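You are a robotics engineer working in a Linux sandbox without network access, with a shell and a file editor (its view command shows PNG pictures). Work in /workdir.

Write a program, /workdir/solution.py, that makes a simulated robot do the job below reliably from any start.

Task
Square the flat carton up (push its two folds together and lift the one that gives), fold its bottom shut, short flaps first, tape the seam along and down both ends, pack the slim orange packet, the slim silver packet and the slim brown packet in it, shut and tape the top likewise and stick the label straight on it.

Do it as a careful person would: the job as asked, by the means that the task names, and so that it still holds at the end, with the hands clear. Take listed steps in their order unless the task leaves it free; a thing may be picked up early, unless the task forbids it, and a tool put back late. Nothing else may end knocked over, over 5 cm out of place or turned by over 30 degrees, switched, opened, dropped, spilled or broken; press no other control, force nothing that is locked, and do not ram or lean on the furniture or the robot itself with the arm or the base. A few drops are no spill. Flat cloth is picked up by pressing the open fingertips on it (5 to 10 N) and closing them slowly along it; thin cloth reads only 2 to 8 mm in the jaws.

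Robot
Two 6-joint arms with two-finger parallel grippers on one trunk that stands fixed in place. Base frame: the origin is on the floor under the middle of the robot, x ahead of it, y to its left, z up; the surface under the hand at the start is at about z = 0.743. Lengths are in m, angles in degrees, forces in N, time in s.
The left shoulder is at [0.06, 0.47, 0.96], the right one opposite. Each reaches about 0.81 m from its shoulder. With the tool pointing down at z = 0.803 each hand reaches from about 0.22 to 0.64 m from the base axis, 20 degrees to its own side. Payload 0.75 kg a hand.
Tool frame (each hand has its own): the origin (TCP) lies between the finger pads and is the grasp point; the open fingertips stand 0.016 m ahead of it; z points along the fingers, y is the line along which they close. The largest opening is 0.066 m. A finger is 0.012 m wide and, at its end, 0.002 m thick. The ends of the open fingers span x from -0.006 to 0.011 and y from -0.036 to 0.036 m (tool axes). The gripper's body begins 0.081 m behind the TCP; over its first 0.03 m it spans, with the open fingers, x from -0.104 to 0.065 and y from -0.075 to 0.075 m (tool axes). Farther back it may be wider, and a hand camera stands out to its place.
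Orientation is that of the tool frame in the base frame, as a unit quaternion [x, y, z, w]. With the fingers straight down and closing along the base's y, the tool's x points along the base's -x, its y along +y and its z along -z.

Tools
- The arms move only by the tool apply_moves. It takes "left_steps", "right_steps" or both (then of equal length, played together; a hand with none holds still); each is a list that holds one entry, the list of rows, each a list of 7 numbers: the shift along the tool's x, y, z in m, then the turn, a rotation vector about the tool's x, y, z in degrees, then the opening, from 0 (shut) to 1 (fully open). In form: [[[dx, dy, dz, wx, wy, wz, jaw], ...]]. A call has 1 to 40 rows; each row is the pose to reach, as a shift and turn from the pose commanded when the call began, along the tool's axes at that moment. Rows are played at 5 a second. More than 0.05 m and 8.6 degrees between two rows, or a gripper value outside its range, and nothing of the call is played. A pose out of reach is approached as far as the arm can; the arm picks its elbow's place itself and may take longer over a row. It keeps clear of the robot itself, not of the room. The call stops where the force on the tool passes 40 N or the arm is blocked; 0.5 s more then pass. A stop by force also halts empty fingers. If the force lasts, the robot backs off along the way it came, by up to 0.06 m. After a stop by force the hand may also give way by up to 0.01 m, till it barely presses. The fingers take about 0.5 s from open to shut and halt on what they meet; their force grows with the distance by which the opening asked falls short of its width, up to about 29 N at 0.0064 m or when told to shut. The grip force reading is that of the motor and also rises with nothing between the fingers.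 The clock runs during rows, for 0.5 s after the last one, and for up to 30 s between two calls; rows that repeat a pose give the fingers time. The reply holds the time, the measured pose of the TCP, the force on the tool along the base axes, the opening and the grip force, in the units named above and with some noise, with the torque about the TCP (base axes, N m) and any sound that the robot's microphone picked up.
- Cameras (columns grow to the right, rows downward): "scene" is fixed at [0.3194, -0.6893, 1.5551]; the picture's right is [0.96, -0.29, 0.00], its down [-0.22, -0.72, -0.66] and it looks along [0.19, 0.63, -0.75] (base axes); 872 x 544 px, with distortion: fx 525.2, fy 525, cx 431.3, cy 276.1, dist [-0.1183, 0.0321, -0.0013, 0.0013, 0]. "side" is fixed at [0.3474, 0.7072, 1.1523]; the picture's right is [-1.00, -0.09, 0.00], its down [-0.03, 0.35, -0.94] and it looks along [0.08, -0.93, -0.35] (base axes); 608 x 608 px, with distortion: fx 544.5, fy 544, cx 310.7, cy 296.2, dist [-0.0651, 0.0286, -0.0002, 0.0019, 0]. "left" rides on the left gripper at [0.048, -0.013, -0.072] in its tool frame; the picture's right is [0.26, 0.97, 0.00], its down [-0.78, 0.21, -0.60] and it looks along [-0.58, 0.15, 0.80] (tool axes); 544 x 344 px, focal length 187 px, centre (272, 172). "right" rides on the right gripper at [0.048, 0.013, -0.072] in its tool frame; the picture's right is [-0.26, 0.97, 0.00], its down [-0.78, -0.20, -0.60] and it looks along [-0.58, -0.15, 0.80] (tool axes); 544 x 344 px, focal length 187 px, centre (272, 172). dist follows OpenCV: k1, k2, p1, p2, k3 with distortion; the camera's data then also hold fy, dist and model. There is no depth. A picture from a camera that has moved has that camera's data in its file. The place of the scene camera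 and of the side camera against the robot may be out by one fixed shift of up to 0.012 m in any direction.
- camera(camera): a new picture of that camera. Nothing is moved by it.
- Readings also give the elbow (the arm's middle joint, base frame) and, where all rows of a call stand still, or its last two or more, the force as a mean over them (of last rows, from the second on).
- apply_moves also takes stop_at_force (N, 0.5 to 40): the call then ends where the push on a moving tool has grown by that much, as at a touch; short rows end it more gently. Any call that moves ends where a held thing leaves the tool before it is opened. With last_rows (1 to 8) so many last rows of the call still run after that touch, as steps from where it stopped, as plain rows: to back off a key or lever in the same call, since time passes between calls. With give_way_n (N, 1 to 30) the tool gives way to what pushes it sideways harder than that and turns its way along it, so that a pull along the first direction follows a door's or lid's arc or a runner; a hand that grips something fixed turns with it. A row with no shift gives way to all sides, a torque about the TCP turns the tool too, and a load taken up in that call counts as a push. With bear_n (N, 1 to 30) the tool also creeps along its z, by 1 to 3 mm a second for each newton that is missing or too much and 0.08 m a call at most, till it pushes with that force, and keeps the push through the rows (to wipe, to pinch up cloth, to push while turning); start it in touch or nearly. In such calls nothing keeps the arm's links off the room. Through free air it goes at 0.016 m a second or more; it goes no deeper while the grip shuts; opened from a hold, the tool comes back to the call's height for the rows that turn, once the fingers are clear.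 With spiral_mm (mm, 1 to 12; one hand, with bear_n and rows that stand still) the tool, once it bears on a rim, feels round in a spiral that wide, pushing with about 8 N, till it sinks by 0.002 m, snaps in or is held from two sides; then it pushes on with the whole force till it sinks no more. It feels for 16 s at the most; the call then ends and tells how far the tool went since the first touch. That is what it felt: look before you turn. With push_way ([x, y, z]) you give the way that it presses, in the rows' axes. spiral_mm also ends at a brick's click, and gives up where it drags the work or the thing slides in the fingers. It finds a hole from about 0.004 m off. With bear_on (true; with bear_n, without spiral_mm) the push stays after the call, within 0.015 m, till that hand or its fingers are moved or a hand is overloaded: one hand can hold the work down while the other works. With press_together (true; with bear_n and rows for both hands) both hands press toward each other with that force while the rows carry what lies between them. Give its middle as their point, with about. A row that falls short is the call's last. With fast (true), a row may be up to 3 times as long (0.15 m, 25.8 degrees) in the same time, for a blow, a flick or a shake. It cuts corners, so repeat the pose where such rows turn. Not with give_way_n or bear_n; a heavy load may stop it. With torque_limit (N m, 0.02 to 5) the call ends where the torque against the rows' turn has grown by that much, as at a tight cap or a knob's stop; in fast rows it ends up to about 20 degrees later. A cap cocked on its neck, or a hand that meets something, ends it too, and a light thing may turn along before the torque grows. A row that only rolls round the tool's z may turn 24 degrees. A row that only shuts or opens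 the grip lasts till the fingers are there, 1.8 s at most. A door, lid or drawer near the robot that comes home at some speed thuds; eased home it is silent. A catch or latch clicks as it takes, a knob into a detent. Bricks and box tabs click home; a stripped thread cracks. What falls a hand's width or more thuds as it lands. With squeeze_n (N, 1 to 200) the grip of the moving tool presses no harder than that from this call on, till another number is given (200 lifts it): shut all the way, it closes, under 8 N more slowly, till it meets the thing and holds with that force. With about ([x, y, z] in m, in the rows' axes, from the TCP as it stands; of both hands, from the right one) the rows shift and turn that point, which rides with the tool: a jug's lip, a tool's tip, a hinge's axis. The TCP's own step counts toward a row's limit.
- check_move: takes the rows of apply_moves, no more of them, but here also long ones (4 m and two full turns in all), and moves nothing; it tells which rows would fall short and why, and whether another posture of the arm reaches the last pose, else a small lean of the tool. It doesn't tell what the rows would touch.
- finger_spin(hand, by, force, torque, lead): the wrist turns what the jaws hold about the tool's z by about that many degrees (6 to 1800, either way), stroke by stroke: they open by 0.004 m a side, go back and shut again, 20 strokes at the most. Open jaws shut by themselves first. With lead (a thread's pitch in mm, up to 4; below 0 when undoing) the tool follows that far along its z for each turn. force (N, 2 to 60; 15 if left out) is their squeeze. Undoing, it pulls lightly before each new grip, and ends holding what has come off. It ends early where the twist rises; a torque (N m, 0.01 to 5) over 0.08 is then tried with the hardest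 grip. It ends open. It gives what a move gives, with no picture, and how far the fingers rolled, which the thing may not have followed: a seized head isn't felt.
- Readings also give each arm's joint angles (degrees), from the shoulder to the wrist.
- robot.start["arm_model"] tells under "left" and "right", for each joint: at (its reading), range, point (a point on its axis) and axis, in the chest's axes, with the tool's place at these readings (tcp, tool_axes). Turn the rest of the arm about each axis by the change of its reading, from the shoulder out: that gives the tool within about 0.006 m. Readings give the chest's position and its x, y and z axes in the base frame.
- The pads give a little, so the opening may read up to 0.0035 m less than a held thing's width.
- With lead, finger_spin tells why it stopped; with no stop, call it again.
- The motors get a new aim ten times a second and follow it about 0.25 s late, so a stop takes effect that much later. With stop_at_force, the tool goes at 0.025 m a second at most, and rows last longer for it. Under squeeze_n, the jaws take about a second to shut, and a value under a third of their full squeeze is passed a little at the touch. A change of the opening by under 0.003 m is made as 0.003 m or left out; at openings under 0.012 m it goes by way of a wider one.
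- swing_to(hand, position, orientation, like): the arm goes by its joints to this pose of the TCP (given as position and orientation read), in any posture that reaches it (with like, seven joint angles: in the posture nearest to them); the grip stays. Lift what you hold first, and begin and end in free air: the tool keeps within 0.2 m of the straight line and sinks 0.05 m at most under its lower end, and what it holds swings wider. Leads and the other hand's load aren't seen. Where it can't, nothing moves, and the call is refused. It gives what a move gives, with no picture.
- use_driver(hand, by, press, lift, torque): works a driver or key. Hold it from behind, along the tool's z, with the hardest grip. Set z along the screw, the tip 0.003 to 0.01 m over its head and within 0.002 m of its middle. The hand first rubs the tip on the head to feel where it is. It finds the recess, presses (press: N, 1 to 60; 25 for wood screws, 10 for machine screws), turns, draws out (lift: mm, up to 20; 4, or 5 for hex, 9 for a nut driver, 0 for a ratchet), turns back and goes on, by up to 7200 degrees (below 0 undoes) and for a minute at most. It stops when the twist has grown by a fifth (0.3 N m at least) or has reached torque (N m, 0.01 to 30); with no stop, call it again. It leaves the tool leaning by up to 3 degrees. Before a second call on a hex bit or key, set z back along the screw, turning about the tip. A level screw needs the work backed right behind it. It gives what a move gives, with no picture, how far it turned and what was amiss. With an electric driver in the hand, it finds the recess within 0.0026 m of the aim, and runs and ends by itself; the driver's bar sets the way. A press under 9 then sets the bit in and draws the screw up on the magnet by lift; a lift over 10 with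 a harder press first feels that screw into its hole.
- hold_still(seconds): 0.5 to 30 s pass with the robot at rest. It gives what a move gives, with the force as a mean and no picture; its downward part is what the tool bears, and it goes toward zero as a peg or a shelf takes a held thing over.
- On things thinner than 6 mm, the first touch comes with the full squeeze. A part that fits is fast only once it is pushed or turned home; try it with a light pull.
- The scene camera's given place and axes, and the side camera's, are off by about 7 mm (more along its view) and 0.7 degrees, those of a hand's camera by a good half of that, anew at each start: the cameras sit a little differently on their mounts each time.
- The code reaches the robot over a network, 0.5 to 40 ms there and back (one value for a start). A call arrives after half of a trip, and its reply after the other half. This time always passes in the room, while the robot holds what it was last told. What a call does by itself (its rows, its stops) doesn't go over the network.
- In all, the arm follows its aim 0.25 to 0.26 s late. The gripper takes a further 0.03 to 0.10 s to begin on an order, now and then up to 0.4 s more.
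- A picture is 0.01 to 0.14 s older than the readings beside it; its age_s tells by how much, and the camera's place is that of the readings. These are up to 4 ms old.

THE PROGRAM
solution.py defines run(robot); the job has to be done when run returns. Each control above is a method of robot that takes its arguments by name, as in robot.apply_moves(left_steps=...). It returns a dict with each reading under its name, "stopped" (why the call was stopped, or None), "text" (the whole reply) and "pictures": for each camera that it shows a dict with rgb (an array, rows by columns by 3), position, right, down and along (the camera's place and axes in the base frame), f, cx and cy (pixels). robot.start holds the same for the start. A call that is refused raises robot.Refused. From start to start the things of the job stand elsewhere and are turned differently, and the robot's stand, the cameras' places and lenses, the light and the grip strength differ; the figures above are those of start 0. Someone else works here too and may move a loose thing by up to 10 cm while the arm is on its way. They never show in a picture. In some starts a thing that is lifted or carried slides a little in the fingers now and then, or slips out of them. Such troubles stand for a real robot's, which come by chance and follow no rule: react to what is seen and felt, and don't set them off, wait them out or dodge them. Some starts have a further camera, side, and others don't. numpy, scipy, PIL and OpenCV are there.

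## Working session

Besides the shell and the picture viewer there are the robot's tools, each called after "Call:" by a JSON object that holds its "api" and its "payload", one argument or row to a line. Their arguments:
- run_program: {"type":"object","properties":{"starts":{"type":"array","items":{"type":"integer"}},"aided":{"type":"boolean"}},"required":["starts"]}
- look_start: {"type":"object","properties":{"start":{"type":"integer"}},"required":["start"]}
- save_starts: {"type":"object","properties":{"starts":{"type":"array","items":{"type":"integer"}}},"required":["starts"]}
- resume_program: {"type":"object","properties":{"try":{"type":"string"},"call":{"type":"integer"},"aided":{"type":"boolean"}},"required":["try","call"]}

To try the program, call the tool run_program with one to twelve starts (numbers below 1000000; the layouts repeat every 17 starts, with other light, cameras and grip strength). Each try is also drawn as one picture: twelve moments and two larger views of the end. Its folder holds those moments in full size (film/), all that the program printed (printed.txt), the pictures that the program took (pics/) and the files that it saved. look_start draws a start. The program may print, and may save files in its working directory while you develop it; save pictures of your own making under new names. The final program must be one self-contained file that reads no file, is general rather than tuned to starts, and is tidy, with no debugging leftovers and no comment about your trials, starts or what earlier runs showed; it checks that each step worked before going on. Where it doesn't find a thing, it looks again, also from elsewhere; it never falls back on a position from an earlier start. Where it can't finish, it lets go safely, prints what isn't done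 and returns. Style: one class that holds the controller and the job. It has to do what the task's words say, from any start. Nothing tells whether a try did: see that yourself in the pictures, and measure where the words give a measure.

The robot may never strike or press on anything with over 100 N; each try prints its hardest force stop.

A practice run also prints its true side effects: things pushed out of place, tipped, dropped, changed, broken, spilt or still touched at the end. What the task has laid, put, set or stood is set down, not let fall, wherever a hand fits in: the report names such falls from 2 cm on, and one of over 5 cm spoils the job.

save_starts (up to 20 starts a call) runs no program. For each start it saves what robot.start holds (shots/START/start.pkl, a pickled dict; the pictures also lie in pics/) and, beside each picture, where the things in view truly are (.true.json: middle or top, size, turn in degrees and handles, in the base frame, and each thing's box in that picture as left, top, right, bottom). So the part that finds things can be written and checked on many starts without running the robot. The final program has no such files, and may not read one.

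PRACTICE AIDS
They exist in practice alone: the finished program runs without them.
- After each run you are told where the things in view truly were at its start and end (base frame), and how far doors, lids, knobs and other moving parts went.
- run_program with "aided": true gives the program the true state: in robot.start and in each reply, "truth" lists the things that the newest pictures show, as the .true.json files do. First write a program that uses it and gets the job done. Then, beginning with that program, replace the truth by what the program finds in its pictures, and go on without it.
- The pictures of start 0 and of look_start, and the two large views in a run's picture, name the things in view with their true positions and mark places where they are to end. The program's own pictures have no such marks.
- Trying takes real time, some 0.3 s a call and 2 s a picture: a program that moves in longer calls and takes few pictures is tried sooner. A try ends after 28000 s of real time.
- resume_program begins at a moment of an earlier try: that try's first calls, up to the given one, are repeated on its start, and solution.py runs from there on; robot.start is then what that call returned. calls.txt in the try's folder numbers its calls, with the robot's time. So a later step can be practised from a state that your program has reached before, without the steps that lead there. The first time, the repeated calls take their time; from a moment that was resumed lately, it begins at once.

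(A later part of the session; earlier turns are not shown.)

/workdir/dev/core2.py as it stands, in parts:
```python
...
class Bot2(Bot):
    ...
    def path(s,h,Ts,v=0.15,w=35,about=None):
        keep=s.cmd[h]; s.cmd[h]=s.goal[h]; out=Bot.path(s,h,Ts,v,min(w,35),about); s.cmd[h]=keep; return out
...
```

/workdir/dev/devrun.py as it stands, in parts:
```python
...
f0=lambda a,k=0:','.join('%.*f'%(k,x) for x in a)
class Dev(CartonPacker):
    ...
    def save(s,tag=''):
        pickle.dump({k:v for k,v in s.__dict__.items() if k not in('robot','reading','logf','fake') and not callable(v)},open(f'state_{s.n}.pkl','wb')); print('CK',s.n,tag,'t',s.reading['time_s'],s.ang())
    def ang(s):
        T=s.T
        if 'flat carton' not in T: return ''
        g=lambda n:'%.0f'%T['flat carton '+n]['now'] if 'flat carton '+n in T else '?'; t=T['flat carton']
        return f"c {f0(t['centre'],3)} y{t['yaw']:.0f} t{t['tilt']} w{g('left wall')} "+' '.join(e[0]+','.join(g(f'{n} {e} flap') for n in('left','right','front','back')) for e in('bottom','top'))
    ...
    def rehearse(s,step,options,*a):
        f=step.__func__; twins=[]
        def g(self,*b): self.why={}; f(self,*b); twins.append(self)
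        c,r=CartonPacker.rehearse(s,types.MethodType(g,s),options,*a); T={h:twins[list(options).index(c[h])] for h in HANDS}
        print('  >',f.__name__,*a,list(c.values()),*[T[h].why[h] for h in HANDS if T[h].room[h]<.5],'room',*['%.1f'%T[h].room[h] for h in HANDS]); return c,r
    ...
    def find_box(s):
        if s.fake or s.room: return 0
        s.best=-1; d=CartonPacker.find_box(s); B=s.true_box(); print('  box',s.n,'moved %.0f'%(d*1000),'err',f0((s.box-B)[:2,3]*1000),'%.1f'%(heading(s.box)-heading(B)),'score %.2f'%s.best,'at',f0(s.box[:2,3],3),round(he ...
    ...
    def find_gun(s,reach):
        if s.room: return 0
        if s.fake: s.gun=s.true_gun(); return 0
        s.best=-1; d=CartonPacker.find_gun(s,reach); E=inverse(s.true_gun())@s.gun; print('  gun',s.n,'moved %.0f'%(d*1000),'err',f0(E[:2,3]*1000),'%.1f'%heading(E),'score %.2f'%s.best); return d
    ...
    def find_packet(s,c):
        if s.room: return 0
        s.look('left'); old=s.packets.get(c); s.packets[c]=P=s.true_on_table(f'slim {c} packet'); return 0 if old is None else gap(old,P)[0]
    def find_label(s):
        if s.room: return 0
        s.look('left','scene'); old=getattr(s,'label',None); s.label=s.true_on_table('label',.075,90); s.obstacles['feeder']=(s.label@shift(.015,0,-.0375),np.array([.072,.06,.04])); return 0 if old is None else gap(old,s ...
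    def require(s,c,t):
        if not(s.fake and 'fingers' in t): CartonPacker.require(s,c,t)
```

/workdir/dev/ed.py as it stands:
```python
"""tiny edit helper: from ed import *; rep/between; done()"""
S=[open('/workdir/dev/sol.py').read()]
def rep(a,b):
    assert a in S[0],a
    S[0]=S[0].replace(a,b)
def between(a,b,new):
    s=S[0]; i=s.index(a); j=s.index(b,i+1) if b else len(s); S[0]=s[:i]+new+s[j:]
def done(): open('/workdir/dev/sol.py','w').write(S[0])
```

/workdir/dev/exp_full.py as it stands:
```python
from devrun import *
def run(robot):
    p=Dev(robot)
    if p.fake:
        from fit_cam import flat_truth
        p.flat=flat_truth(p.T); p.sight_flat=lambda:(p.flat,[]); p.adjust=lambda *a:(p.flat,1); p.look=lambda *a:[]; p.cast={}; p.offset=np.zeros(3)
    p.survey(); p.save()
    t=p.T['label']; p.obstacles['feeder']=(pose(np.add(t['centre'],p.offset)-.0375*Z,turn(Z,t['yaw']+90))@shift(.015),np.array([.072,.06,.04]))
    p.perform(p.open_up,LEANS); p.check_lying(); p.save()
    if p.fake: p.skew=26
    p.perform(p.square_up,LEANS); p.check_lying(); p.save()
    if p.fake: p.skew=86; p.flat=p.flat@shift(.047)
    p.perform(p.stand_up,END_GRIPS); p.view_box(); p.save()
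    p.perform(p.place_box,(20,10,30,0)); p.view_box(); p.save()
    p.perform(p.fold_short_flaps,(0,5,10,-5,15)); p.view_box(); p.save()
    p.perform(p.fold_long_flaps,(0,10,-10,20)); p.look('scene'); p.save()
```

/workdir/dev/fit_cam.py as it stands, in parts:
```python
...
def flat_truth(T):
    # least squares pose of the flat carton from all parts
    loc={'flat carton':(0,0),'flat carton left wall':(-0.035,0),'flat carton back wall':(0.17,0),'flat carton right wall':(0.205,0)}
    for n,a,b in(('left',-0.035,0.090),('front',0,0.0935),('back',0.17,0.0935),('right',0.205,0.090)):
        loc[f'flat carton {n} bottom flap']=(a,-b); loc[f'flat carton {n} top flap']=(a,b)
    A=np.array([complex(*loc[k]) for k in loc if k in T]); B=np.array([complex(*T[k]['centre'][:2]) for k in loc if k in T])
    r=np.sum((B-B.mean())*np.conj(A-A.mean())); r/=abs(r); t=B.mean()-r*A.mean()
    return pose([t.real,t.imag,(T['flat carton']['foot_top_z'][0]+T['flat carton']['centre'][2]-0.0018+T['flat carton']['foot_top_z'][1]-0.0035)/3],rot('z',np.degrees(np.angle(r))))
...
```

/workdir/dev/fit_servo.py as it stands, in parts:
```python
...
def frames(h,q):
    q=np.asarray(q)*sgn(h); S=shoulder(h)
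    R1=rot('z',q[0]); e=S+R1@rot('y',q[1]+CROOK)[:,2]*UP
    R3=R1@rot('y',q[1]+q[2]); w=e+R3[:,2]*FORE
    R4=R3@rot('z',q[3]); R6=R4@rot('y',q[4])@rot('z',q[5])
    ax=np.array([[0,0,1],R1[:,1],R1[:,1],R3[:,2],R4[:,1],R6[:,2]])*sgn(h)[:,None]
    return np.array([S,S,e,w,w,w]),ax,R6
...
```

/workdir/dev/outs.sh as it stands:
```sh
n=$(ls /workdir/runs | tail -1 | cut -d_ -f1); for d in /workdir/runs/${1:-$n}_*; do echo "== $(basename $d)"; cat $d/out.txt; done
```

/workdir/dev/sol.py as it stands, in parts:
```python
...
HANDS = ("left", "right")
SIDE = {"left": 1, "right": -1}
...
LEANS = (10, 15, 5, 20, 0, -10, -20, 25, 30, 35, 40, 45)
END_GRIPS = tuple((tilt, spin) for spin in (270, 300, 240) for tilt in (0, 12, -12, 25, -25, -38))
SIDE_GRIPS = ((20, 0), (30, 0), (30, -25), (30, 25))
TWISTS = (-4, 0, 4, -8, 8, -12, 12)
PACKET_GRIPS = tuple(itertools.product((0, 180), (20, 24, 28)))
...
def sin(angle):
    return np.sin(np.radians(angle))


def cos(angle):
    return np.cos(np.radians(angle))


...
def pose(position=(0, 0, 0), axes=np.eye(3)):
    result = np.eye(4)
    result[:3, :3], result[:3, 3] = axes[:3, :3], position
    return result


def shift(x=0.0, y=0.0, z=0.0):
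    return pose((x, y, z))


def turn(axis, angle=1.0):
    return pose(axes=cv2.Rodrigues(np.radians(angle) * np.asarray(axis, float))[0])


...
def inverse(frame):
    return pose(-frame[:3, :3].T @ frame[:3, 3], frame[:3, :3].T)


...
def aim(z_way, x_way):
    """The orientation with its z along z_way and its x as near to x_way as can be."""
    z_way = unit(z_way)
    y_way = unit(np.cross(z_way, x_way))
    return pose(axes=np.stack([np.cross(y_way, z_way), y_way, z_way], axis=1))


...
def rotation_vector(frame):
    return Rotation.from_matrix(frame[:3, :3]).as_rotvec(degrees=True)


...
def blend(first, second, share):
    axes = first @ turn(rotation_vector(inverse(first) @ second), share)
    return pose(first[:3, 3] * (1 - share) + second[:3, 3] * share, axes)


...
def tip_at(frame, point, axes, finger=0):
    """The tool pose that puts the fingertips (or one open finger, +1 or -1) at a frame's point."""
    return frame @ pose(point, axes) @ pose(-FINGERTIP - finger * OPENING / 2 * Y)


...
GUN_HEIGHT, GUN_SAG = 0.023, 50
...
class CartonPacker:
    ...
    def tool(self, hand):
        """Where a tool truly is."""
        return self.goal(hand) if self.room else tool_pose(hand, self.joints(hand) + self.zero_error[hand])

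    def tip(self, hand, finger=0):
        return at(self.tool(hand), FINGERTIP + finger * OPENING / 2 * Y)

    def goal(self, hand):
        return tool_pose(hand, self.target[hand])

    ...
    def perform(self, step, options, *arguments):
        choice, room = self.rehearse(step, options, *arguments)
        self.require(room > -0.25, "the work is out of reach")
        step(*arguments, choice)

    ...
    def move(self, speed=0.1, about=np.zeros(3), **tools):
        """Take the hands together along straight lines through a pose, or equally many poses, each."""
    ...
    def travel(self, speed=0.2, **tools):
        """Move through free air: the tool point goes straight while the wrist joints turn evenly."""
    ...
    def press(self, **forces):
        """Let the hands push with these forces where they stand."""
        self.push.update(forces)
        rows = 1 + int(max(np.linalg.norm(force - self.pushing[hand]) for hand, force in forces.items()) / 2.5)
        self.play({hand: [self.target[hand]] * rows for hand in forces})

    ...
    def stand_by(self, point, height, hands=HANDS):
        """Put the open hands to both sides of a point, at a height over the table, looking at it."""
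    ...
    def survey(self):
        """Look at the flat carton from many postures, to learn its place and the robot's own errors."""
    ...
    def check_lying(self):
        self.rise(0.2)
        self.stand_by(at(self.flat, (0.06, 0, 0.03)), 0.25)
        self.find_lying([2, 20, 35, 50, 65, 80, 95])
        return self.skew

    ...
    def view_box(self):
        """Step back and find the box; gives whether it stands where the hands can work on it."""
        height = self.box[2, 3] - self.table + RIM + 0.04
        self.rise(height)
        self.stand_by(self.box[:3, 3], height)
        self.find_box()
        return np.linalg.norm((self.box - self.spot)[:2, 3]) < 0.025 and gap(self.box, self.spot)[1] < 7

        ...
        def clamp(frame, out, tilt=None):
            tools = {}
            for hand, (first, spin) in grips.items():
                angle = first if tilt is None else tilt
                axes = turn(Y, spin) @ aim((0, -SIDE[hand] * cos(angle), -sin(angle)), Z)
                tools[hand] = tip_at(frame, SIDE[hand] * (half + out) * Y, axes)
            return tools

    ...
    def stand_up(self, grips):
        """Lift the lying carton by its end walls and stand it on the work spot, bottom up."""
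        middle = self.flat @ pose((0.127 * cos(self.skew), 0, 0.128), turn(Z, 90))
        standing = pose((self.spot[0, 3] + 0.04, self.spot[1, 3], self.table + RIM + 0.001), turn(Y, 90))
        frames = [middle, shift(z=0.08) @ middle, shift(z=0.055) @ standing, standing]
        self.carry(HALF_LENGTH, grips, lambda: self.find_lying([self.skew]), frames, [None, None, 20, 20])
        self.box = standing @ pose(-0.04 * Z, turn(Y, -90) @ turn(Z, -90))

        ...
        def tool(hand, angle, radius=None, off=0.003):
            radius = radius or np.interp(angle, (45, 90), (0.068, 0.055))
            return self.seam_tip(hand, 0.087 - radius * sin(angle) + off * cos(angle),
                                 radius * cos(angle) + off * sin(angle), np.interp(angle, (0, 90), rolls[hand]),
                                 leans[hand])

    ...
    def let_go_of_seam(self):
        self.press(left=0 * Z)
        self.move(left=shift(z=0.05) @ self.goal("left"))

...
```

```bash
cd /workdir/runs; for s in 0 2 10; do echo == $s; grep -E "carry" 043_start$s/log.txt | grep -v look | cut -c1-220; done; ls 043_start0/film
```

```text
== 0
114 carry:790 travel | l e 2,2,1 F -3,2,1 w66 | r e 0,-2,0 F -3,0,2 w66 | c 0.489,-0.182,0.744 y-94 t0 w88 b0,-0,1,0 t0,-0,0,0
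118 carry:792 move | l e 1,2,3 F -3,2,2 w66 | r e 1,-1,1 F -3,1,2 w66 | c 0.489,-0.182,0.744 y-94 t0 w88 b0,-0,1,0 t0,-0,0,0
119 carry:793 move | l e 3,3,2 F -4,4,2 w66 | r e -0,-2,-2 F 2,-1,-2 w66 | c 0.490,-0.183,0.744 y-94 t0 w87 b0,-0,1,0 t0,-0,0,0
120 carry:796 move | l e 3,2,3 F -4,9,2 w66 | r e -1,-0,-3 F 1,-8,-0 w66 | c 0.489,-0.188,0.744 y-94 t0 w90 b0,-0,1,0 t0,-0,0,0
121 carry:796 move | l e -0,1,-7 F 4,4,-3 w66 | r e -0,1,0 F 3,-7,-2 w66 | c 0.488,-0.188,0.821 y-93 t3 w87 b0,-0,1,0 t0,-0,0,0
122 carry:796 move | l e -8,-9,2 F 3,-1,-2 w66 | r e -8,13,1 F -3,-1,1 w66 | c 0.355,-0.074,0.758 y-84 t7 w83 b0,-0,1,0 t0,-0,1,2
123 carry:796 move | l e -7,-9,4 F 0,-0,2 w66 | r e -7,13,2 F 0,0,2 w66 | c 0.354,-0.072,0.758 y-84 t7 w48 b0,-0,1,0 t0,-0,1,2
124 carry:797 press | l e -1,-2,1 F 1,-1,1 w66 | r e -3,5,-0 F 1,-1,2 w66 | c 0.354,-0.072,0.758 y-84 t7 w48 b0,-0,1,0 t0,-0,1,2
125 carry:798 move | l e -1,-1,-1 F 2,-1,-2 w66 | r e -1,0,-1 F 3,1,-2 w66 | c 0.354,-0.072,0.758 y-84 t7 w47 b0,-0,1,0 t0,-0,1,2
== 2
115 carry:790 travel | l e -1,1,1 F 1,0,1 w66 | r e -1,-1,1 F -5,0,1 w66 | c 0.405,-0.111,0.736 y-65 t0 w87 b0,-0,1,0 t0,0,0,0
119 carry:792 move | l e -0,-1,2 F -3,1,2 w66 | r e -1,-0,2 F 1,-1,1 w66 | c 0.405,-0.111,0.736 y-65 t0 w87 b0,-0,1,0 t0,0,0,0
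120 carry:793 move | l e 2,2,1 F -2,3,4 w65 | r e 2,-3,0 F 5,-2,-2 w66 | c 0.411,-0.119,0.736 y-65 t0 w89 b0,-0,1,0 t0,0,0,0
121 carry:796 move | l e 3,1,1 F -6,9,2 w65 | r e 2,-3,0 F 4,-8,-1 w66 | c 0.412,-0.121,0.736 y-65 t0 w90 b0,-0,1,0 t0,0,0,0
122 carry:796 move | l e 1,1,-1 F 1,4,-3 w65 | r e 0,-3,-1 F 7,-6,-3 w66 | c 0.409,-0.122,0.815 y-65 t0 w90 b0,-0,1,0 t0,0,0,0
123 carry:796 move | l e -11,-13,4 F -3,2,-0 w66 | r e -6,11,2 F 2,1,-3 w66 | c 0.450,-0.045,0.736 y-87 t0 w80 b0,1,1,0 t0,-0,1,0
124 carry:796 move | l e -1,-14,40 F 1,-1,1 w66 | r e -4,12,41 F -1,-1,4 w66 | c 0.450,-0.045,0.736 y-87 t0 w78 b0,1,1,0 t0,-0,1,0 stopped in row 5 (right hand): the force on the tool passed its limit at 42 N (the readin
== 10
112 carry:790 travel | l e -0,1,-0 F 0,0,1 w66 | r e -0,-1,1 F -5,-1,2 w66 | c 0.421,-0.045,0.746 y-79 t0 w89 b0,-0,1,0 t0,-0,0,0
116 carry:792 move | l e 0,1,1 F -2,1,1 w66 | r e 0,0,1 F -4,-0,1 w66 | c 0.421,-0.045,0.746 y-79 t0 w89 b0,-0,1,0 t0,-0,0,0
117 carry:793 move | l e 0,0,-0 F -3,3,2 w66 | r e 1,-2,-0 F -2,-1,1 w66 | c 0.421,-0.045,0.746 y-79 t0 w90 b0,-0,1,0 t0,-0,0,0
118 carry:796 move | l e 1,-0,0 F -4,9,4 w66 | r e 1,-2,-0 F -0,-8,1 w66 | c 0.421,-0.046,0.746 y-79 t0 w90 b0,-0,1,0 t0,-0,0,0
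119 carry:796 move | l e -1,-1,0 F 1,6,-4 w66 | r e 1,-2,-1 F 5,-7,-2 w66 | c 0.421,-0.046,0.826 y-78 t0 w90 b0,-0,1,0 t0,-0,0,0
120 carry:796 move | l e -13,-13,3 F -3,2,1 w66 | r e -8,12,1 F -0,-0,-2 w66 | c 0.473,-0.060,0.746 y-85 t0 w87 b1,2,1,0 t-0,0,0,0
121 carry:796 move | l e -11,-18,45 F -1,-0,3 w66 | r e -3,9,36 F -1,-2,2 w66 | c 0.474,-0.059,0.746 y-85 t0 w85 b1,-2,1,0 t-0,0,0,0 stopped in row 5 (right hand): the force on the tool passed its limit at 40 N (the read
00_0s.png
01_21s.png
02_51s.png
03_70s.png
04_94s.png
05_113s.png
06_120s.png
07_139s.png
08_159s.png
09_187s.png
10_204s.png
11_226s.png
```

View /workdir/runs/043_start10/film.png

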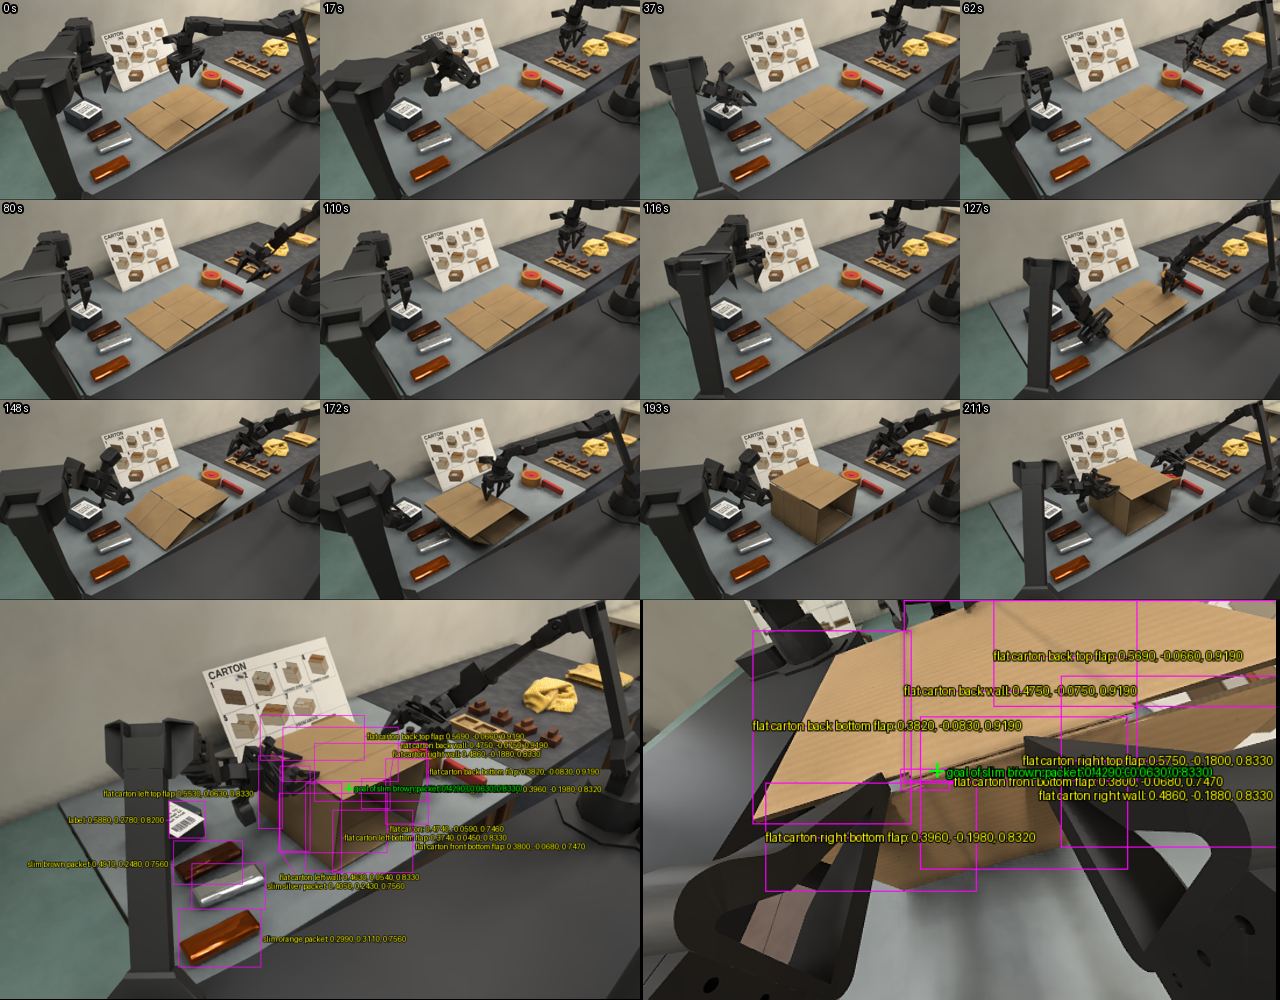

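```bash
cd /workdir/dev; cat > /tmp/e.py <<'EOF'
import sys; sys.path.insert(0,'/workdir/dev')
from ed import *
between('        def clamp(frame, out, tilt=None):','    def stand_up','''        def clamp(stages, out, up=0.0):
            tools = {hand: [] for hand in HANDS}
            for stage, (hand, (first, spin)) in itertools.product(stages, grips.items()):
                leg = min(int(stage), len(frames) - 2)
                frame = shift(z=up) @ blend(frames[leg], frames[leg + 1], stage - leg)
                tilt = np.interp(stage, range(len(frames)), [first if tilt is None else tilt for tilt in tilts])
                axes = turn(Y, spin) @ aim((0, -SIDE[hand] * cos(tilt), -sin(tilt)), Z)
                tools[hand].append(tip_at(frame, SIDE[hand] * (half + out) * Y, axes))
            return tools

        self.jaw = {hand: 1.0 for hand in HANDS}
        self.travel(**{hand: tools[0] for hand, tools in clamp([0], 0.05, 0.07).items()})
        self.require(find() < 0.018, "the carton was moved")
        self.move(**clamp([0], 0.02))
        self.move(speed=0.05, **clamp([0], 0))
        for stage, frame in enumerate(frames):
            self.push = {hand: -SIDE[hand] * 6 * frame[:3, 1] for hand in HANDS}
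            self.move(**clamp(np.linspace(stage - 1, stage, 9) if stage else [0] * 3, 0))
            span = np.linalg.norm(self.tip("left") - self.tip("right"))
            self.require(span > 2 * half - 0.012, "the carton slipped from the hands")
        self.press(left=0 * Z, right=0 * Z)
        self.move(**clamp([len(frames) - 1], 0.03))

''')
done()
EOF
python /tmp/e.py
cat > exp.py <<'EOF'
from devrun import *
import os
def seal(p):
    p.perform(p.fold_short_flaps,(0,5,10,-5,15)); p.view_box(); p.save()
    p.perform(p.fold_long_flaps,(0,10,-10,20)); p.stand_by(p.box[:3,3],.28,['right']); p.find_box(); p.save()
    p.travel(right=pose((.42,-.42,p.table+.28),aim(-Z,-X))); p.find_gun(.25)
    p.perform(p.take_gun,TWISTS); p.save(); p.perform(p.tape_seam,(12,16,20,24)); p.perform(p.put_gun_back,TWISTS); p.let_go_of_seam(); p.view_box(); p.save()
def run(robot):
    p=Dev(robot)
    if p.fake:
        from fit_cam import flat_truth
        p.flat=flat_truth(p.T); p.sight_flat=lambda:(p.flat,[]); p.adjust=lambda *a:(p.flat,1); p.look=lambda *a:[]; p.cast={}; p.offset=np.zeros(3)
    p.survey(); p.travel(left=pose((.42,.24,p.table+.28),aim(-Z,-X))); p.find_label(); p.gun=pose((.45,-.45,p.table+GUN_HEIGHT),turn(Z,10)); p.packets={}; p.save()
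    p.perform(p.open_up,LEANS); p.check_lying(); p.save()
    if p.fake: p.skew=26
    p.perform(p.square_up,LEANS); p.check_lying(); p.save()
    if p.fake: p.skew=86; p.flat=p.flat@shift(.047)
    p.perform(p.stand_up,END_GRIPS); p.view_box(); p.save()
    p.perform(p.place_box,(20,10,30,0)); p.view_box(); p.save()
    seal(p)
    p.perform(p.turn_over,SIDE_GRIPS); p.view_box(); p.save()
    for c,side in(('orange',1),('silver',-1),('brown',0)):
        p.travel(left=pose((.38,.24,p.table+.28),aim(-Z,-X))); p.find_packet(c)
        if p.rehearse(p.pack,PACKET_GRIPS,c)[1]<.2:
            p.perform(p.rake,(25,35,15),c)
            if p.fake: p.T[f'slim {c} packet']['centre'][:2]=p.packets[c][:2,3]
            p.travel(left=pose((.38,.24,p.table+.28),aim(-Z,-X))); p.find_packet(c)
        p.perform(p.pack,PACKET_GRIPS,c); p.view_box()
        if side: p.perform(p.shove,(0,180),side); p.view_box()
        p.save()
    seal(p)
    p.travel(left=pose((.42,.24,p.table+.28),aim(-Z,-X))); p.find_label()
    p.perform(p.stick_label,(20,25,30)); p.view_box(); p.save()
EOF
OMP_NUM_THREADS=1 python dry.py 10 2>&1 | tail -12
```

```text
10 | ok | 755 | pack brown [(180, 24), (0, 20)] l@1005 obst room -0.5 1.0
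```

Call:
{"api": "run_program", "payload": {
  "starts": [0,2,10],
  "aided": true
}}

```text
start 0: the program ran to its end; ended at 214 s after 122 calls; force stops 0; side effects: parcel left is still touched; parcel right bottom is still touched; picture: runs/044_start0/film.png
truly, at the start (base frame, m): flat carton middle [0.492, -0.134, 0.744], turned -95.0 degrees; slim orange packet middle [0.389, 0.081, 0.754], turned -105.0 degrees; flat carton inside top [0.447, -0.13, 0.831], turned -95.0 degrees; slim silver packet middle [0.479, 0.113, 0.754], turned -95.0 degrees; slim brown packet middle [0.564, 0.106, 0.754], turned -97.0 degrees; label middle [0.655, 0.112, 0.818], turned -95.0 degrees; flat carton left bottom flap middle [0.405, -0.091, 0.751], turned to 0.0 degrees (shut 90.0, open 0.0); flat carton front bottom flap middle [0.398, -0.125, 0.744], turned to 0.0 degrees (shut 90.0, open 0.0); flat carton back bottom flap middle [0.383, -0.295, 0.754], turned to 0.0 degrees (shut 90.0, open 0.0); flat carton left wall middle [0.495, -0.099, 0.751], turned to 2.0 degrees (shut 90.0, open 0.0); flat carton right bottom flap middle [0.383, -0.33, 0.747], turned to -0.0 degrees (shut 90.0, open 0.0); flat carton back wall middle [0.476, -0.303, 0.754], turned to 178.0 degrees (shut 90.0, open 0.0); flat carton left top flap middle [0.584, -0.107, 0.751], turned to 0.0 degrees (shut 90.0, open 0.0); flat carton right wall middle [0.473, -0.338, 0.747], turned to 2.0 degrees (shut 90.0, open 0.0); flat carton front top flap middle [0.585, -0.142, 0.744], turned to 0.0 degrees (shut 90.0, open 0.0); flat carton back top flap middle [0.57, -0.312, 0.754], turned to 0.0 degrees (shut 90.0, open 0.0)
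truly, at the end (base frame, m): flat carton middle [0.342, -0.08, 0.888], turned -64.0 degrees; slim orange packet middle [0.388, 0.081, 0.754], turned -105.0 degrees; flat carton inside top [0.421, -0.047, 0.936], turned -64.0 degrees; slim silver packet middle [0.479, 0.113, 0.754], turned -95.0 degrees; slim brown packet middle [0.564, 0.106, 0.754], turned -97.0 degrees; label middle [0.655, 0.112, 0.818], turned -95.0 degrees; flat carton right bottom flap middle [0.481, -0.194, 0.968], turned to 1.4 degrees (shut 90.0, open 0.0); flat carton right wall middle [0.481, -0.187, 0.878], turned to 65.8 degrees (shut 90.0, open 0.0); flat carton left wall middle [0.377, 0.032, 0.898], turned to 65.8 degrees (shut 90.0, open 0.0); flat carton left bottom flap middle [0.377, 0.025, 0.988], turned to 0.0 degrees (shut 90.0, open 0.0); flat carton back wall middle [0.516, -0.074, 0.888], turned to 114.2 degrees (shut 90.0, open 0.0); flat carton left top flap middle [0.377, 0.04, 0.808], turned to 0.3 degrees (shut 90.0, open 0.0); flat carton back bottom flap middle [0.516, -0.083, 0.982], turned to -0.1 degrees (shut 90.0, open 0.0); flat carton right top flap middle [0.48, -0.179, 0.789], turned to 0.0 degrees (shut 90.0, open 0.0); flat carton front bottom flap middle [0.343, -0.088, 0.982], turned to 1.2 degrees (shut 90.0, open 0.0); flat carton back top flap middle [0.515, -0.066, 0.795], turned to 0.8 degrees (shut 90.0, open 0.0)
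truly, parts that move: flat carton left bottom flap turns from 90 (shut) to 0 (open) degrees: 0 at the start, 0 to 0 on the way, 0 at the end; flat carton front bottom flap turns from 90 (shut) to 0 (open) degrees: 0 at the start, 0 to 1.3 on the way, 1.2 at the end; flat carton back bottom flap turns from 90 (shut) to 0 (open) degrees: 0 at the start, -0.1 to 0 on the way, -0.1 at the end; flat carton left wall turns from 90 (shut) to 0 (open) degrees: 2 at the start, 2 to 135 on the way, 65.8 at the end; flat carton right bottom flap turns from 90 (shut) to 0 (open) degrees: -0 at the start, -0 to 1.4 on the way, 1.4 at the end; flat carton back wall turns from 90 (shut) to 0 (open) degrees: 178 at the start, 45 to 178 on the way, 114.2 at the end; flat carton left top flap turns from 90 (shut) to 0 (open) degrees: 0 at the start, 0 to 0.3 on the way, 0.3 at the end; flat carton right wall turns from 90 (shut) to 0 (open) degrees: 2 at the start, 2 to 135 on the way, 65.8 at the end
    raise RuntimeError(trouble)
RuntimeError: the carton slipped from the hands

start 2: the program ran to its end; ended at 215 s after 121 calls; force stops 0; side effects: parcel right bottom is still touched; picture: runs/044_start2/film.png
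truly, at the start (base frame, m): flat carton middle [0.384, -0.075, 0.736], turned -68.0 degrees; slim orange packet middle [0.34, 0.137, 0.746], turned -22.0 degrees; flat carton inside top [0.343, -0.092, 0.823], turned -68.0 degrees; slim silver packet middle [0.35, 0.3, 0.746], turned 84.0 degrees; slim brown packet middle [0.492, 0.184, 0.746], turned 74.0 degrees; label middle [0.63, 0.228, 0.809], turned -118.0 degrees; flat carton left bottom flap middle [0.288, -0.077, 0.743], turned to 0.0 degrees (shut 90.0, open 0.0); flat carton left wall middle [0.371, -0.043, 0.743], turned to 2.0 degrees (shut 90.0, open 0.0); flat carton front bottom flap middle [0.298, -0.111, 0.736], turned to 0.0 degrees (shut 90.0, open 0.0); flat carton left top flap middle [0.454, -0.009, 0.743], turned to 0.0 degrees (shut 90.0, open 0.0); flat carton front top flap middle [0.471, -0.04, 0.736], turned to 0.0 degrees (shut 90.0, open 0.0); flat carton back bottom flap middle [0.362, -0.268, 0.746], turned to 0.0 degrees (shut 90.0, open 0.0); flat carton back wall middle [0.449, -0.233, 0.746], turned to 178.0 degrees (shut 90.0, open 0.0); flat carton right bottom flap middle [0.379, -0.299, 0.739], turned to -0.0 degrees (shut 90.0, open 0.0); flat carton right wall middle [0.462, -0.265, 0.739], turned to 2.0 degrees (shut 90.0, open 0.0); flat carton back top flap middle [0.536, -0.197, 0.746], turned to 0.0 degrees (shut 90.0, open 0.0)
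truly, at the end (base frame, m): flat carton middle [0.263, -0.098, 0.871], turned -62.0 degrees; slim orange packet middle [0.34, 0.137, 0.746], turned -22.0 degrees; flat carton inside top [0.34, -0.057, 0.915], turned -62.0 degrees; slim silver packet middle [0.35, 0.3, 0.746], turned 84.0 degrees; slim brown packet middle [0.492, 0.184, 0.746], turned 74.0 degrees; label middle [0.63, 0.228, 0.809], turned -118.0 degrees; flat carton right bottom flap middle [0.404, -0.189, 0.961], turned to 0.0 degrees (shut 90.0, open 0.0); flat carton right wall middle [0.404, -0.189, 0.871], turned to 73.1 degrees (shut 90.0, open 0.0); flat carton back bottom flap middle [0.433, -0.064, 0.965], turned to 0.0 degrees (shut 90.0, open 0.0); flat carton back wall middle [0.433, -0.064, 0.871], turned to 106.9 degrees (shut 90.0, open 0.0); flat carton left bottom flap middle [0.292, 0.027, 0.961], turned to -0.0 degrees (shut 90.0, open 0.0); flat carton right top flap middle [0.404, -0.189, 0.781], turned to -0.0 degrees (shut 90.0, open 0.0); flat carton left wall middle [0.292, 0.027, 0.871], turned to 73.1 degrees (shut 90.0, open 0.0); flat carton back top flap middle [0.433, -0.064, 0.777], turned to -0.0 degrees (shut 90.0, open 0.0); flat carton left top flap middle [0.292, 0.027, 0.781], turned to 0.0 degrees (shut 90.0, open 0.0); flat carton front bottom flap middle [0.263, -0.097, 0.965], turned to 1.1 degrees (shut 90.0, open 0.0)
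truly, parts that move: flat carton left bottom flap turns from 90 (shut) to 0 (open) degrees: 0 at the start, 0 to 0 on the way, -0 at the end; flat carton left wall turns from 90 (shut) to 0 (open) degrees: 2 at the start, 2 to 135 on the way, 73.1 at the end; flat carton front bottom flap turns from 90 (shut) to 0 (open) degrees: 0 at the start, 0 to 1.3 on the way, 1.1 at the end; flat carton left top flap turns from 90 (shut) to 0 (open) degrees: 0 at the start, 0 to 0 on the way, 0 at the end; flat carton front top flap turns from 90 (shut) to 0 (open) degrees: 0 at the start, 0 to 0.6 on the way, 0.6 at the end; flat carton back bottom flap turns from 90 (shut) to 0 (open) degrees: 0 at the start, 0 to 0 on the way, 0 at the end; flat carton back wall turns from 90 (shut) to 0 (open) degrees: 178 at the start, 45 to 178 on the way, 106.9 at the end; flat carton right bottom flap turns from 90 (shut) to 0 (open) degrees: -0 at the start, -0 to -0 on the way, 0 at the end
    raise RuntimeError(trouble)
RuntimeError: the carton slipped from the hands

start 10: the program ran to its end; ended at 147 s after 96 calls; force stops 1, the hardest at 49 N; side effects: none; picture: runs/044_start10/film.png
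truly, at the start (base frame, m): flat carton middle [0.413, 0.0, 0.746], turned -82.0 degrees; slim orange packet middle [0.299, 0.311, 0.756], turned 91.0 degrees; flat carton inside top [0.369, -0.006, 0.833], turned -82.0 degrees; slim silver packet middle [0.405, 0.243, 0.756], turned -92.0 degrees; slim brown packet middle [0.491, 0.248, 0.756], turned -85.0 degrees; label middle [0.588, 0.278, 0.82], turned -69.0 degrees; flat carton left bottom flap middle [0.319, 0.022, 0.753], turned to 0.0 degrees (shut 90.0, open 0.0); flat carton front bottom flap middle [0.32, -0.013, 0.746], turned to 0.0 degrees (shut 90.0, open 0.0); flat carton left wall middle [0.408, 0.035, 0.753], turned to 2.0 degrees (shut 90.0, open 0.0); flat carton back bottom flap middle [0.344, -0.181, 0.756], turned to 0.0 degrees (shut 90.0, open 0.0); flat carton back wall middle [0.437, -0.168, 0.756], turned to 178.0 degrees (shut 90.0, open 0.0); flat carton left top flap middle [0.497, 0.047, 0.753], turned to 0.0 degrees (shut 90.0, open 0.0); flat carton front top flap middle [0.506, 0.013, 0.746], turned to 0.0 degrees (shut 90.0, open 0.0); flat carton right bottom flap middle [0.352, -0.215, 0.749], turned to -0.0 degrees (shut 90.0, open 0.0); flat carton right wall middle [0.441, -0.203, 0.749], turned to 2.0 degrees (shut 90.0, open 0.0); flat carton back top flap middle [0.529, -0.155, 0.756], turned to 0.0 degrees (shut 90.0, open 0.0)
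truly, at the end (base frame, m): flat carton middle [0.409, -0.017, 0.746], turned -79.0 degrees; slim orange packet middle [0.299, 0.311, 0.756], turned 91.0 degrees; flat carton inside top [0.365, -0.026, 0.833], turned -79.0 degrees; slim silver packet middle [0.405, 0.243, 0.756], turned -92.0 degrees; slim brown packet middle [0.491, 0.248, 0.756], turned -85.0 degrees; label middle [0.588, 0.278, 0.82], turned -69.0 degrees; flat carton right wall middle [0.448, -0.219, 0.749], turned to 2.0 degrees (shut 90.0, open 0.0); flat carton right bottom flap middle [0.36, -0.235, 0.749], turned to -0.0 degrees (shut 90.0, open 0.0); flat carton left wall middle [0.403, 0.017, 0.753], turned to 2.0 degrees (shut 90.0, open 0.0); flat carton back wall middle [0.441, -0.184, 0.756], turned to 178.0 degrees (shut 90.0, open 0.0); flat carton left bottom flap middle [0.314, 0.0, 0.753], turned to 0.0 degrees (shut 90.0, open 0.0); flat carton back bottom flap middle [0.349, -0.202, 0.756], turned to 0.0 degrees (shut 90.0, open 0.0); red tape gun middle [0.498, -0.405, 0.774], turned 2.0 degrees; flat carton left top flap middle [0.491, 0.034, 0.753], turned to 0.0 degrees (shut 90.0, open 0.0); flat carton front bottom flap middle [0.317, -0.035, 0.746], turned to 0.0 degrees (shut 90.0, open 0.0); flat carton back top flap middle [0.533, -0.166, 0.756], turned to 0.0 degrees (shut 90.0, open 0.0)
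truly, parts that move: flat carton left bottom flap turns from 90 (shut) to 0 (open) degrees: 0 at the start, 0 to 0 on the way, 0 at the end; flat carton front bottom flap turns from 90 (shut) to 0 (open) degrees: 0 at the start, 0 to 0 on the way, 0 at the end; flat carton left wall turns from 90 (shut) to 0 (open) degrees: 2 at the start, 2 to 2 on the way, 2 at the end; flat carton back bottom flap turns from 90 (shut) to 0 (open) degrees: 0 at the start, 0 to 0 on the way, 0 at the end; flat carton back wall turns from 90 (shut) to 0 (open) degrees: 178 at the start, 178 to 178 on the way, 178 at the end; flat carton left top flap turns from 90 (shut) to 0 (open) degrees: 0 at the start, 0 to 0 on the way, 0 at the end; flat carton front top flap turns from 90 (shut) to 0 (open) degrees: 0 at the start, 0 to 0 on the way, 0 at the end; flat carton right bottom flap turns from 90 (shut) to 0 (open) degrees: -0 at the start, -0 to -0 on the way, -0 at the end
e readings are from after the stop); the commanded pose is now the measured one
```

```bash
cd /workdir/dev; sh outs.sh | grep -v -E "lying|adjust|open_up|square_up|w2 |w26|^  File|~~~|^    "
```

```text
== 044_start0
CK 113  t 198.4 c 0.486,-0.180,0.744 y-93 t0 w88 b0,-0,1,0 t0,-0,0,0
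  > stand_up [(0, 270), (0, 270)] room 1.0 1.0
Traceback (most recent call last):
RuntimeError: the carton slipped from the hands

== 044_start10
ct(s.room); CartonPacker.play(s,paths,**k)
RuntimeError: stopped in row 5 (right hand): the force on the tool passed its limit at 49 N (the readings are from after the stop); the commanded pose is now the measured one

== 044_start2
CK 112  t 197.1 c 0.407,-0.115,0.736 y-68 t0 w86 b0,-0,1,0 t0,-0,1,0
  > stand_up [(-12, 270), (0, 270)] room 1.0 1.0
Traceback (most recent call last):
RuntimeError: the carton slipped from the hands
```

```bash
cd /workdir/runs; for s in 0 2; do echo == $s; grep -E "carry" 044_start$s/log.txt | grep -v look | cut -c1-200; done; grep open_up 044_start10/log.txt | cut -c1-130; grep -v -E "^(  File|    )" 044_start10/out.txt | head -5;  grep open_up 043_start10/log.txt | cut -c1-130
```

```text
== 0
114 carry:792 travel | l e -1,-1,2 F -3,2,1 w66 | r e 1,-1,0 F -2,1,0 w66 | c 0.486,-0.180,0.744 y-93 t0 w88 b0,-0,1,0 t0,-0,0,0
118 carry:794 move | l e 1,1,3 F -4,3,1 w66 | r e 0,-1,1 F -3,0,2 w66 | c 0.486,-0.180,0.744 y-93 t0 w88 b0,-0,1,0 t0,-0,0,0
119 carry:795 move | l e 1,1,3 F -4,4,2 w66 | r e 0,-1,-0 F 3,-1,-2 w66 | c 0.487,-0.183,0.744 y-93 t0 w88 b0,-0,1,0 t0,-0,0,0
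120 carry:798 move | l e 2,0,2 F -2,8,2 w66 | r e -1,1,-1 F 1,-6,-1 w66 | c 0.487,-0.187,0.744 y-93 t0 w90 b0,-0,1,0 t0,-0,0,0
121 carry:798 move | l e -1,0,-4 F 6,1,-3 w66 | r e -0,1,-1 F 2,-6,-2 w66 | c 0.485,-0.186,0.821 y-93 t2 w88 b0,-0,1,0 t0,-0,0,0
122 carry:798 move | l e -8,-10,2 F -0,2,-2 w66 | r e -6,9,2 F -2,-2,1 w66 | c 0.342,-0.080,0.888 y-64 t88 w66 b0,1,1,-0 t0,0,0,1
== 2
113 carry:792 travel | l e -2,1,-0 F 0,-0,1 w66 | r e -1,-0,1 F -4,0,1 w66 | c 0.407,-0.115,0.736 y-68 t0 w86 b0,-0,1,0 t0,-0,1,0
117 carry:794 move | l e -0,1,2 F -2,1,2 w66 | r e -1,-1,0 F -2,1,2 w66 | c 0.407,-0.115,0.736 y-68 t0 w86 b0,-0,1,0 t0,-0,1,0
118 carry:795 move | l e 1,1,2 F -3,3,3 w65 | r e 0,-5,-1 F 4,-1,-2 w66 | c 0.411,-0.124,0.736 y-68 t0 w88 b0,-0,1,0 t0,-0,1,0
119 carry:798 move | l e 2,-0,2 F -4,10,3 w66 | r e 0,-4,-0 F 7,-8,-3 w66 | c 0.412,-0.127,0.736 y-68 t0 w90 b0,-0,1,0 t0,-0,1,0
120 carry:798 move | l e 2,1,-2 F -0,5,-5 w65 | r e 3,-3,-2 F 5,-6,-3 w66 | c 0.413,-0.126,0.813 y-67 t1 w89 b0,-0,1,0 t0,-0,1,0
121 carry:798 move | l e -11,-13,3 F -4,1,0 w66 | r e -6,11,1 F -1,1,-2 w66 | c 0.263,-0.098,0.871 y-62 t90 w73 b-0,0,1,0 t0,-0,1,-0
73 open_up:701 travel | l e -0,0,-1 F 1,-0,0 w0 | r e -1,-1,-1 F -3,-1,1 w66 | c 0.413,0.000,0.746 y-82 t0 w2 b0,-0,0,0 t0,-0,0,0
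77 open_up:703 move | l e -2,2,-1 F -2,3,3 w0 | r e 0,-1,0 F 0,1,2 w66 | c 0.413,0.000,0.746 y-82 t0 w2 b0,-0,0,0 t0,-0,0,0
78 open_up:704 move | l e 0,1,0 F -1,2,1 w0 | r e 1,-2,-1 F -2,-2,1 w66 | c 0.413,0.000,0.746 y-82 t0 w2 b0,-0,0,0 t0,-0,0,0
79 open_up:705 settle | l e 1,-1,0 F -0,0,1 w0 | r e 1,2,1 F 1,0,-2 w66 | c 0.413,0.000,0.746 y-82 t0 w2 b0,-0,0,0 t0,-0,0,0
80 open_up:705 settle | l e 2,-1,0 F -0,1,0 w0 | r e 0,0,1 F 2,1,-2 w66 | c 0.413,0.000,0.746 y-82 t0 w2 b0,-0,0,0 t0,-0,0,0
81 open_up:705 settle | l e 0,0,-1 F -0,-1,1 w0 | c 0.413,0.000,0.746 y-82 t0 w2 b0,-0,0,0 t0,-0,0,0
82 open_up:706 move | l e -1,3,-1 F -2,2,2 w0 | r e 1,-1,2 F -2,-1,-0 w66 | c 0.413,0.000,0.746 y-82 t0 w2 b0,-0,0,0 t0,-0,0,0
83 open_up:707 press | l e -0,-1,-0 F -3,14,3 w0 | r e 1,1,3 F -1,-13,-1 w66 | c 0.413,0.000,0.746 y-82 t0 w2 b0,-0,0,0 t0,-0,0,0
84 open_up:709 move | l e -13,-26,7 F -2,0,1 w0 | r e -16,36,4 F -0,0,-2 w66 | c 0.409,-0.017,0.746 y-79 t0 w2 b0,-0,0,0 t0,-0,0,0
85 open_up:711 move | l e -5,-18,6 F 1,-1,-0 w0 | r e -7,16,3 F -0,0,-2 w66 | c 0.409,-0.017,0.746 y-79 t0 w2 b0,-0,0,0 t0,-0,0,0
86 open_up:720 move | l e -4,-4,1 F 2,-2,-2 w0 | r e -5,6,1 F 0,0,-2 w66 | c 0.409,-0.017,0.746 y-79 t0 w2 b0,-0,0,0 t0,-0,0,0
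  adjust 0.94 err 4,4,1 0.7 -1.5,-0.1,0.0,1.8,1.4,-2.2 2.5,0.1,-0.3,-4.7,-2.7,-2.6
CK 72  t 117.0 c 0.413,0.000,0.746 y-82 t0 w2 b0,-0,0,0 t0,-0,0,0
  > open_up [5, 10] room 1.0 1.0
  lying 76 err 4,5,1 0.7 skew 2 score 0.56
  lying 91 err 4,4,1 0.7 skew 2 score 0.72
73 open_up:701 travel | l e 1,1,-0 F 0,-0,1 w0 | r e -0,-2,-1 F -2,-1,-0 w66 | c 0.413,0.000,0.746 y-82 t0 w2 b0,-0,0,0 t0,-0,0,0
77 open_up:703 move | l e -2,1,-1 F -2,1,1 w0 | r e 0,-1,1 F 1,0,1 w66 | c 0.413,0.000,0.746 y-82 t0 w2 b0,-0,0,0 t0,-0,0,0
78 open_up:704 move | l e 0,1,-0 F -1,2,1 w0 | r e 0,-1,-0 F -2,-2,1 w66 | c 0.413,0.000,0.746 y-82 t0 w2 b0,-0,0,0 t0,-0,0,0
79 open_up:705 settle | l e -1,0,-0 F -1,2,1 w0 | r e 1,0,-0 F 2,1,1 w66 | c 0.413,0.000,0.746 y-82 t0 w2 b0,-0,0,0 t0,-0,0,0
80 open_up:706 move | l e 0,0,-0 F -2,2,1 w0 | r e 0,-1,-0 F -2,-0,1 w66 | c 0.413,0.000,0.746 y-82 t0 w2 b0,-0,0,0 t0,-0,0,0
81 open_up:707 press | l e 2,-1,0 F -3,13,1 w0 | r e 2,0,-0 F 1,-13,1 w66 | c 0.413,0.000,0.746 y-82 t0 w2 b0,-0,0,0 t0,-0,0,0
82 open_up:709 move | l e 3,-0,0 F -5,19,2 w0 | r e 1,2,2 F -0,-17,0 w66 | c 0.413,0.001,0.746 y-82 t0 w11 b0,-0,0,0 t0,-0,0,0
83 open_up:711 move | l e 2,-2,0 F -3,8,1 w0 | r e 1,2,2 F 1,-8,-0 w66 | c 0.413,-0.002,0.746 y-82 t0 w32 b0,-0,0,0 t0,-0,0,0
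84 open_up:715 move | l e 2,-2,-0 F -1,8,-1 w0 | r e 3,-3,3 F -4,-10,5 w66 | c 0.414,-0.004,0.747 y-82 t0 w80 b0,-0,0,0 t0,-0,0,0
85 open_up:716 wait | c 0.414,-0.004,0.747 y-82 t0 w81 b0,-0,0,0 t0,-0,0,0
86 open_up:718 move | l e 1,-2,-1 F -1,2,1 w0 | r e 0,0,0 F 1,-1,2 w66 | c 0.413,-0.002,0.746 y-82 t0 w31 b0,-0,0,0 t0,-0,0,0
87 open_up:720 move | l e -1,-1,0 F 2,-2,-3 w0 | r e -0,0,-1 F -1,0,-1 w66 | c 0.413,-0.002,0.746 y-83 t0 w26 b0,-0,0,0 t0,-0,0,0
```

View /workdir/runs/044_start0/film/11_214s.png

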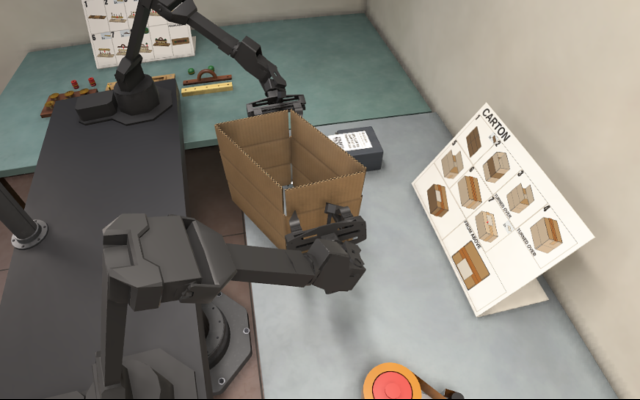

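```bash
cd /workdir/dev; cp exp.py exp_full.py; cat > exp.py <<'EOF'
from devrun import *
def run(robot):
    p=Dev(robot,state=('044_start0',113))
    mv=p.move
    def move(**k):
        if p.room or len(k.get('left',[]))!=9: return mv(**k)
        for i in range(1,9):
            mv(**{h:k[h][i] for h in HANDS})
            out=[]
            for h in HANDS:
                w=np.add(p.T[f'flat carton {h} wall']['centre'],p.offset)
                out+=[h[0],'e',f0((p.tool(h)-p.goal(h))[:3,3]*1000),'rot',f0(rotation_vector(p.tool(h)@inverse(p.goal(h))),1),'F',f0(p.reading[h+'_wrist_force']),'tip-wall',f0((p.tip(h)-w)*1000)]
            print(*out,p.ang()[:42])
    c,_=p.rehearse(p.stand_up,END_GRIPS); p.move=move; p.stand_up(c)
EOF
```

```text
(no output)
```

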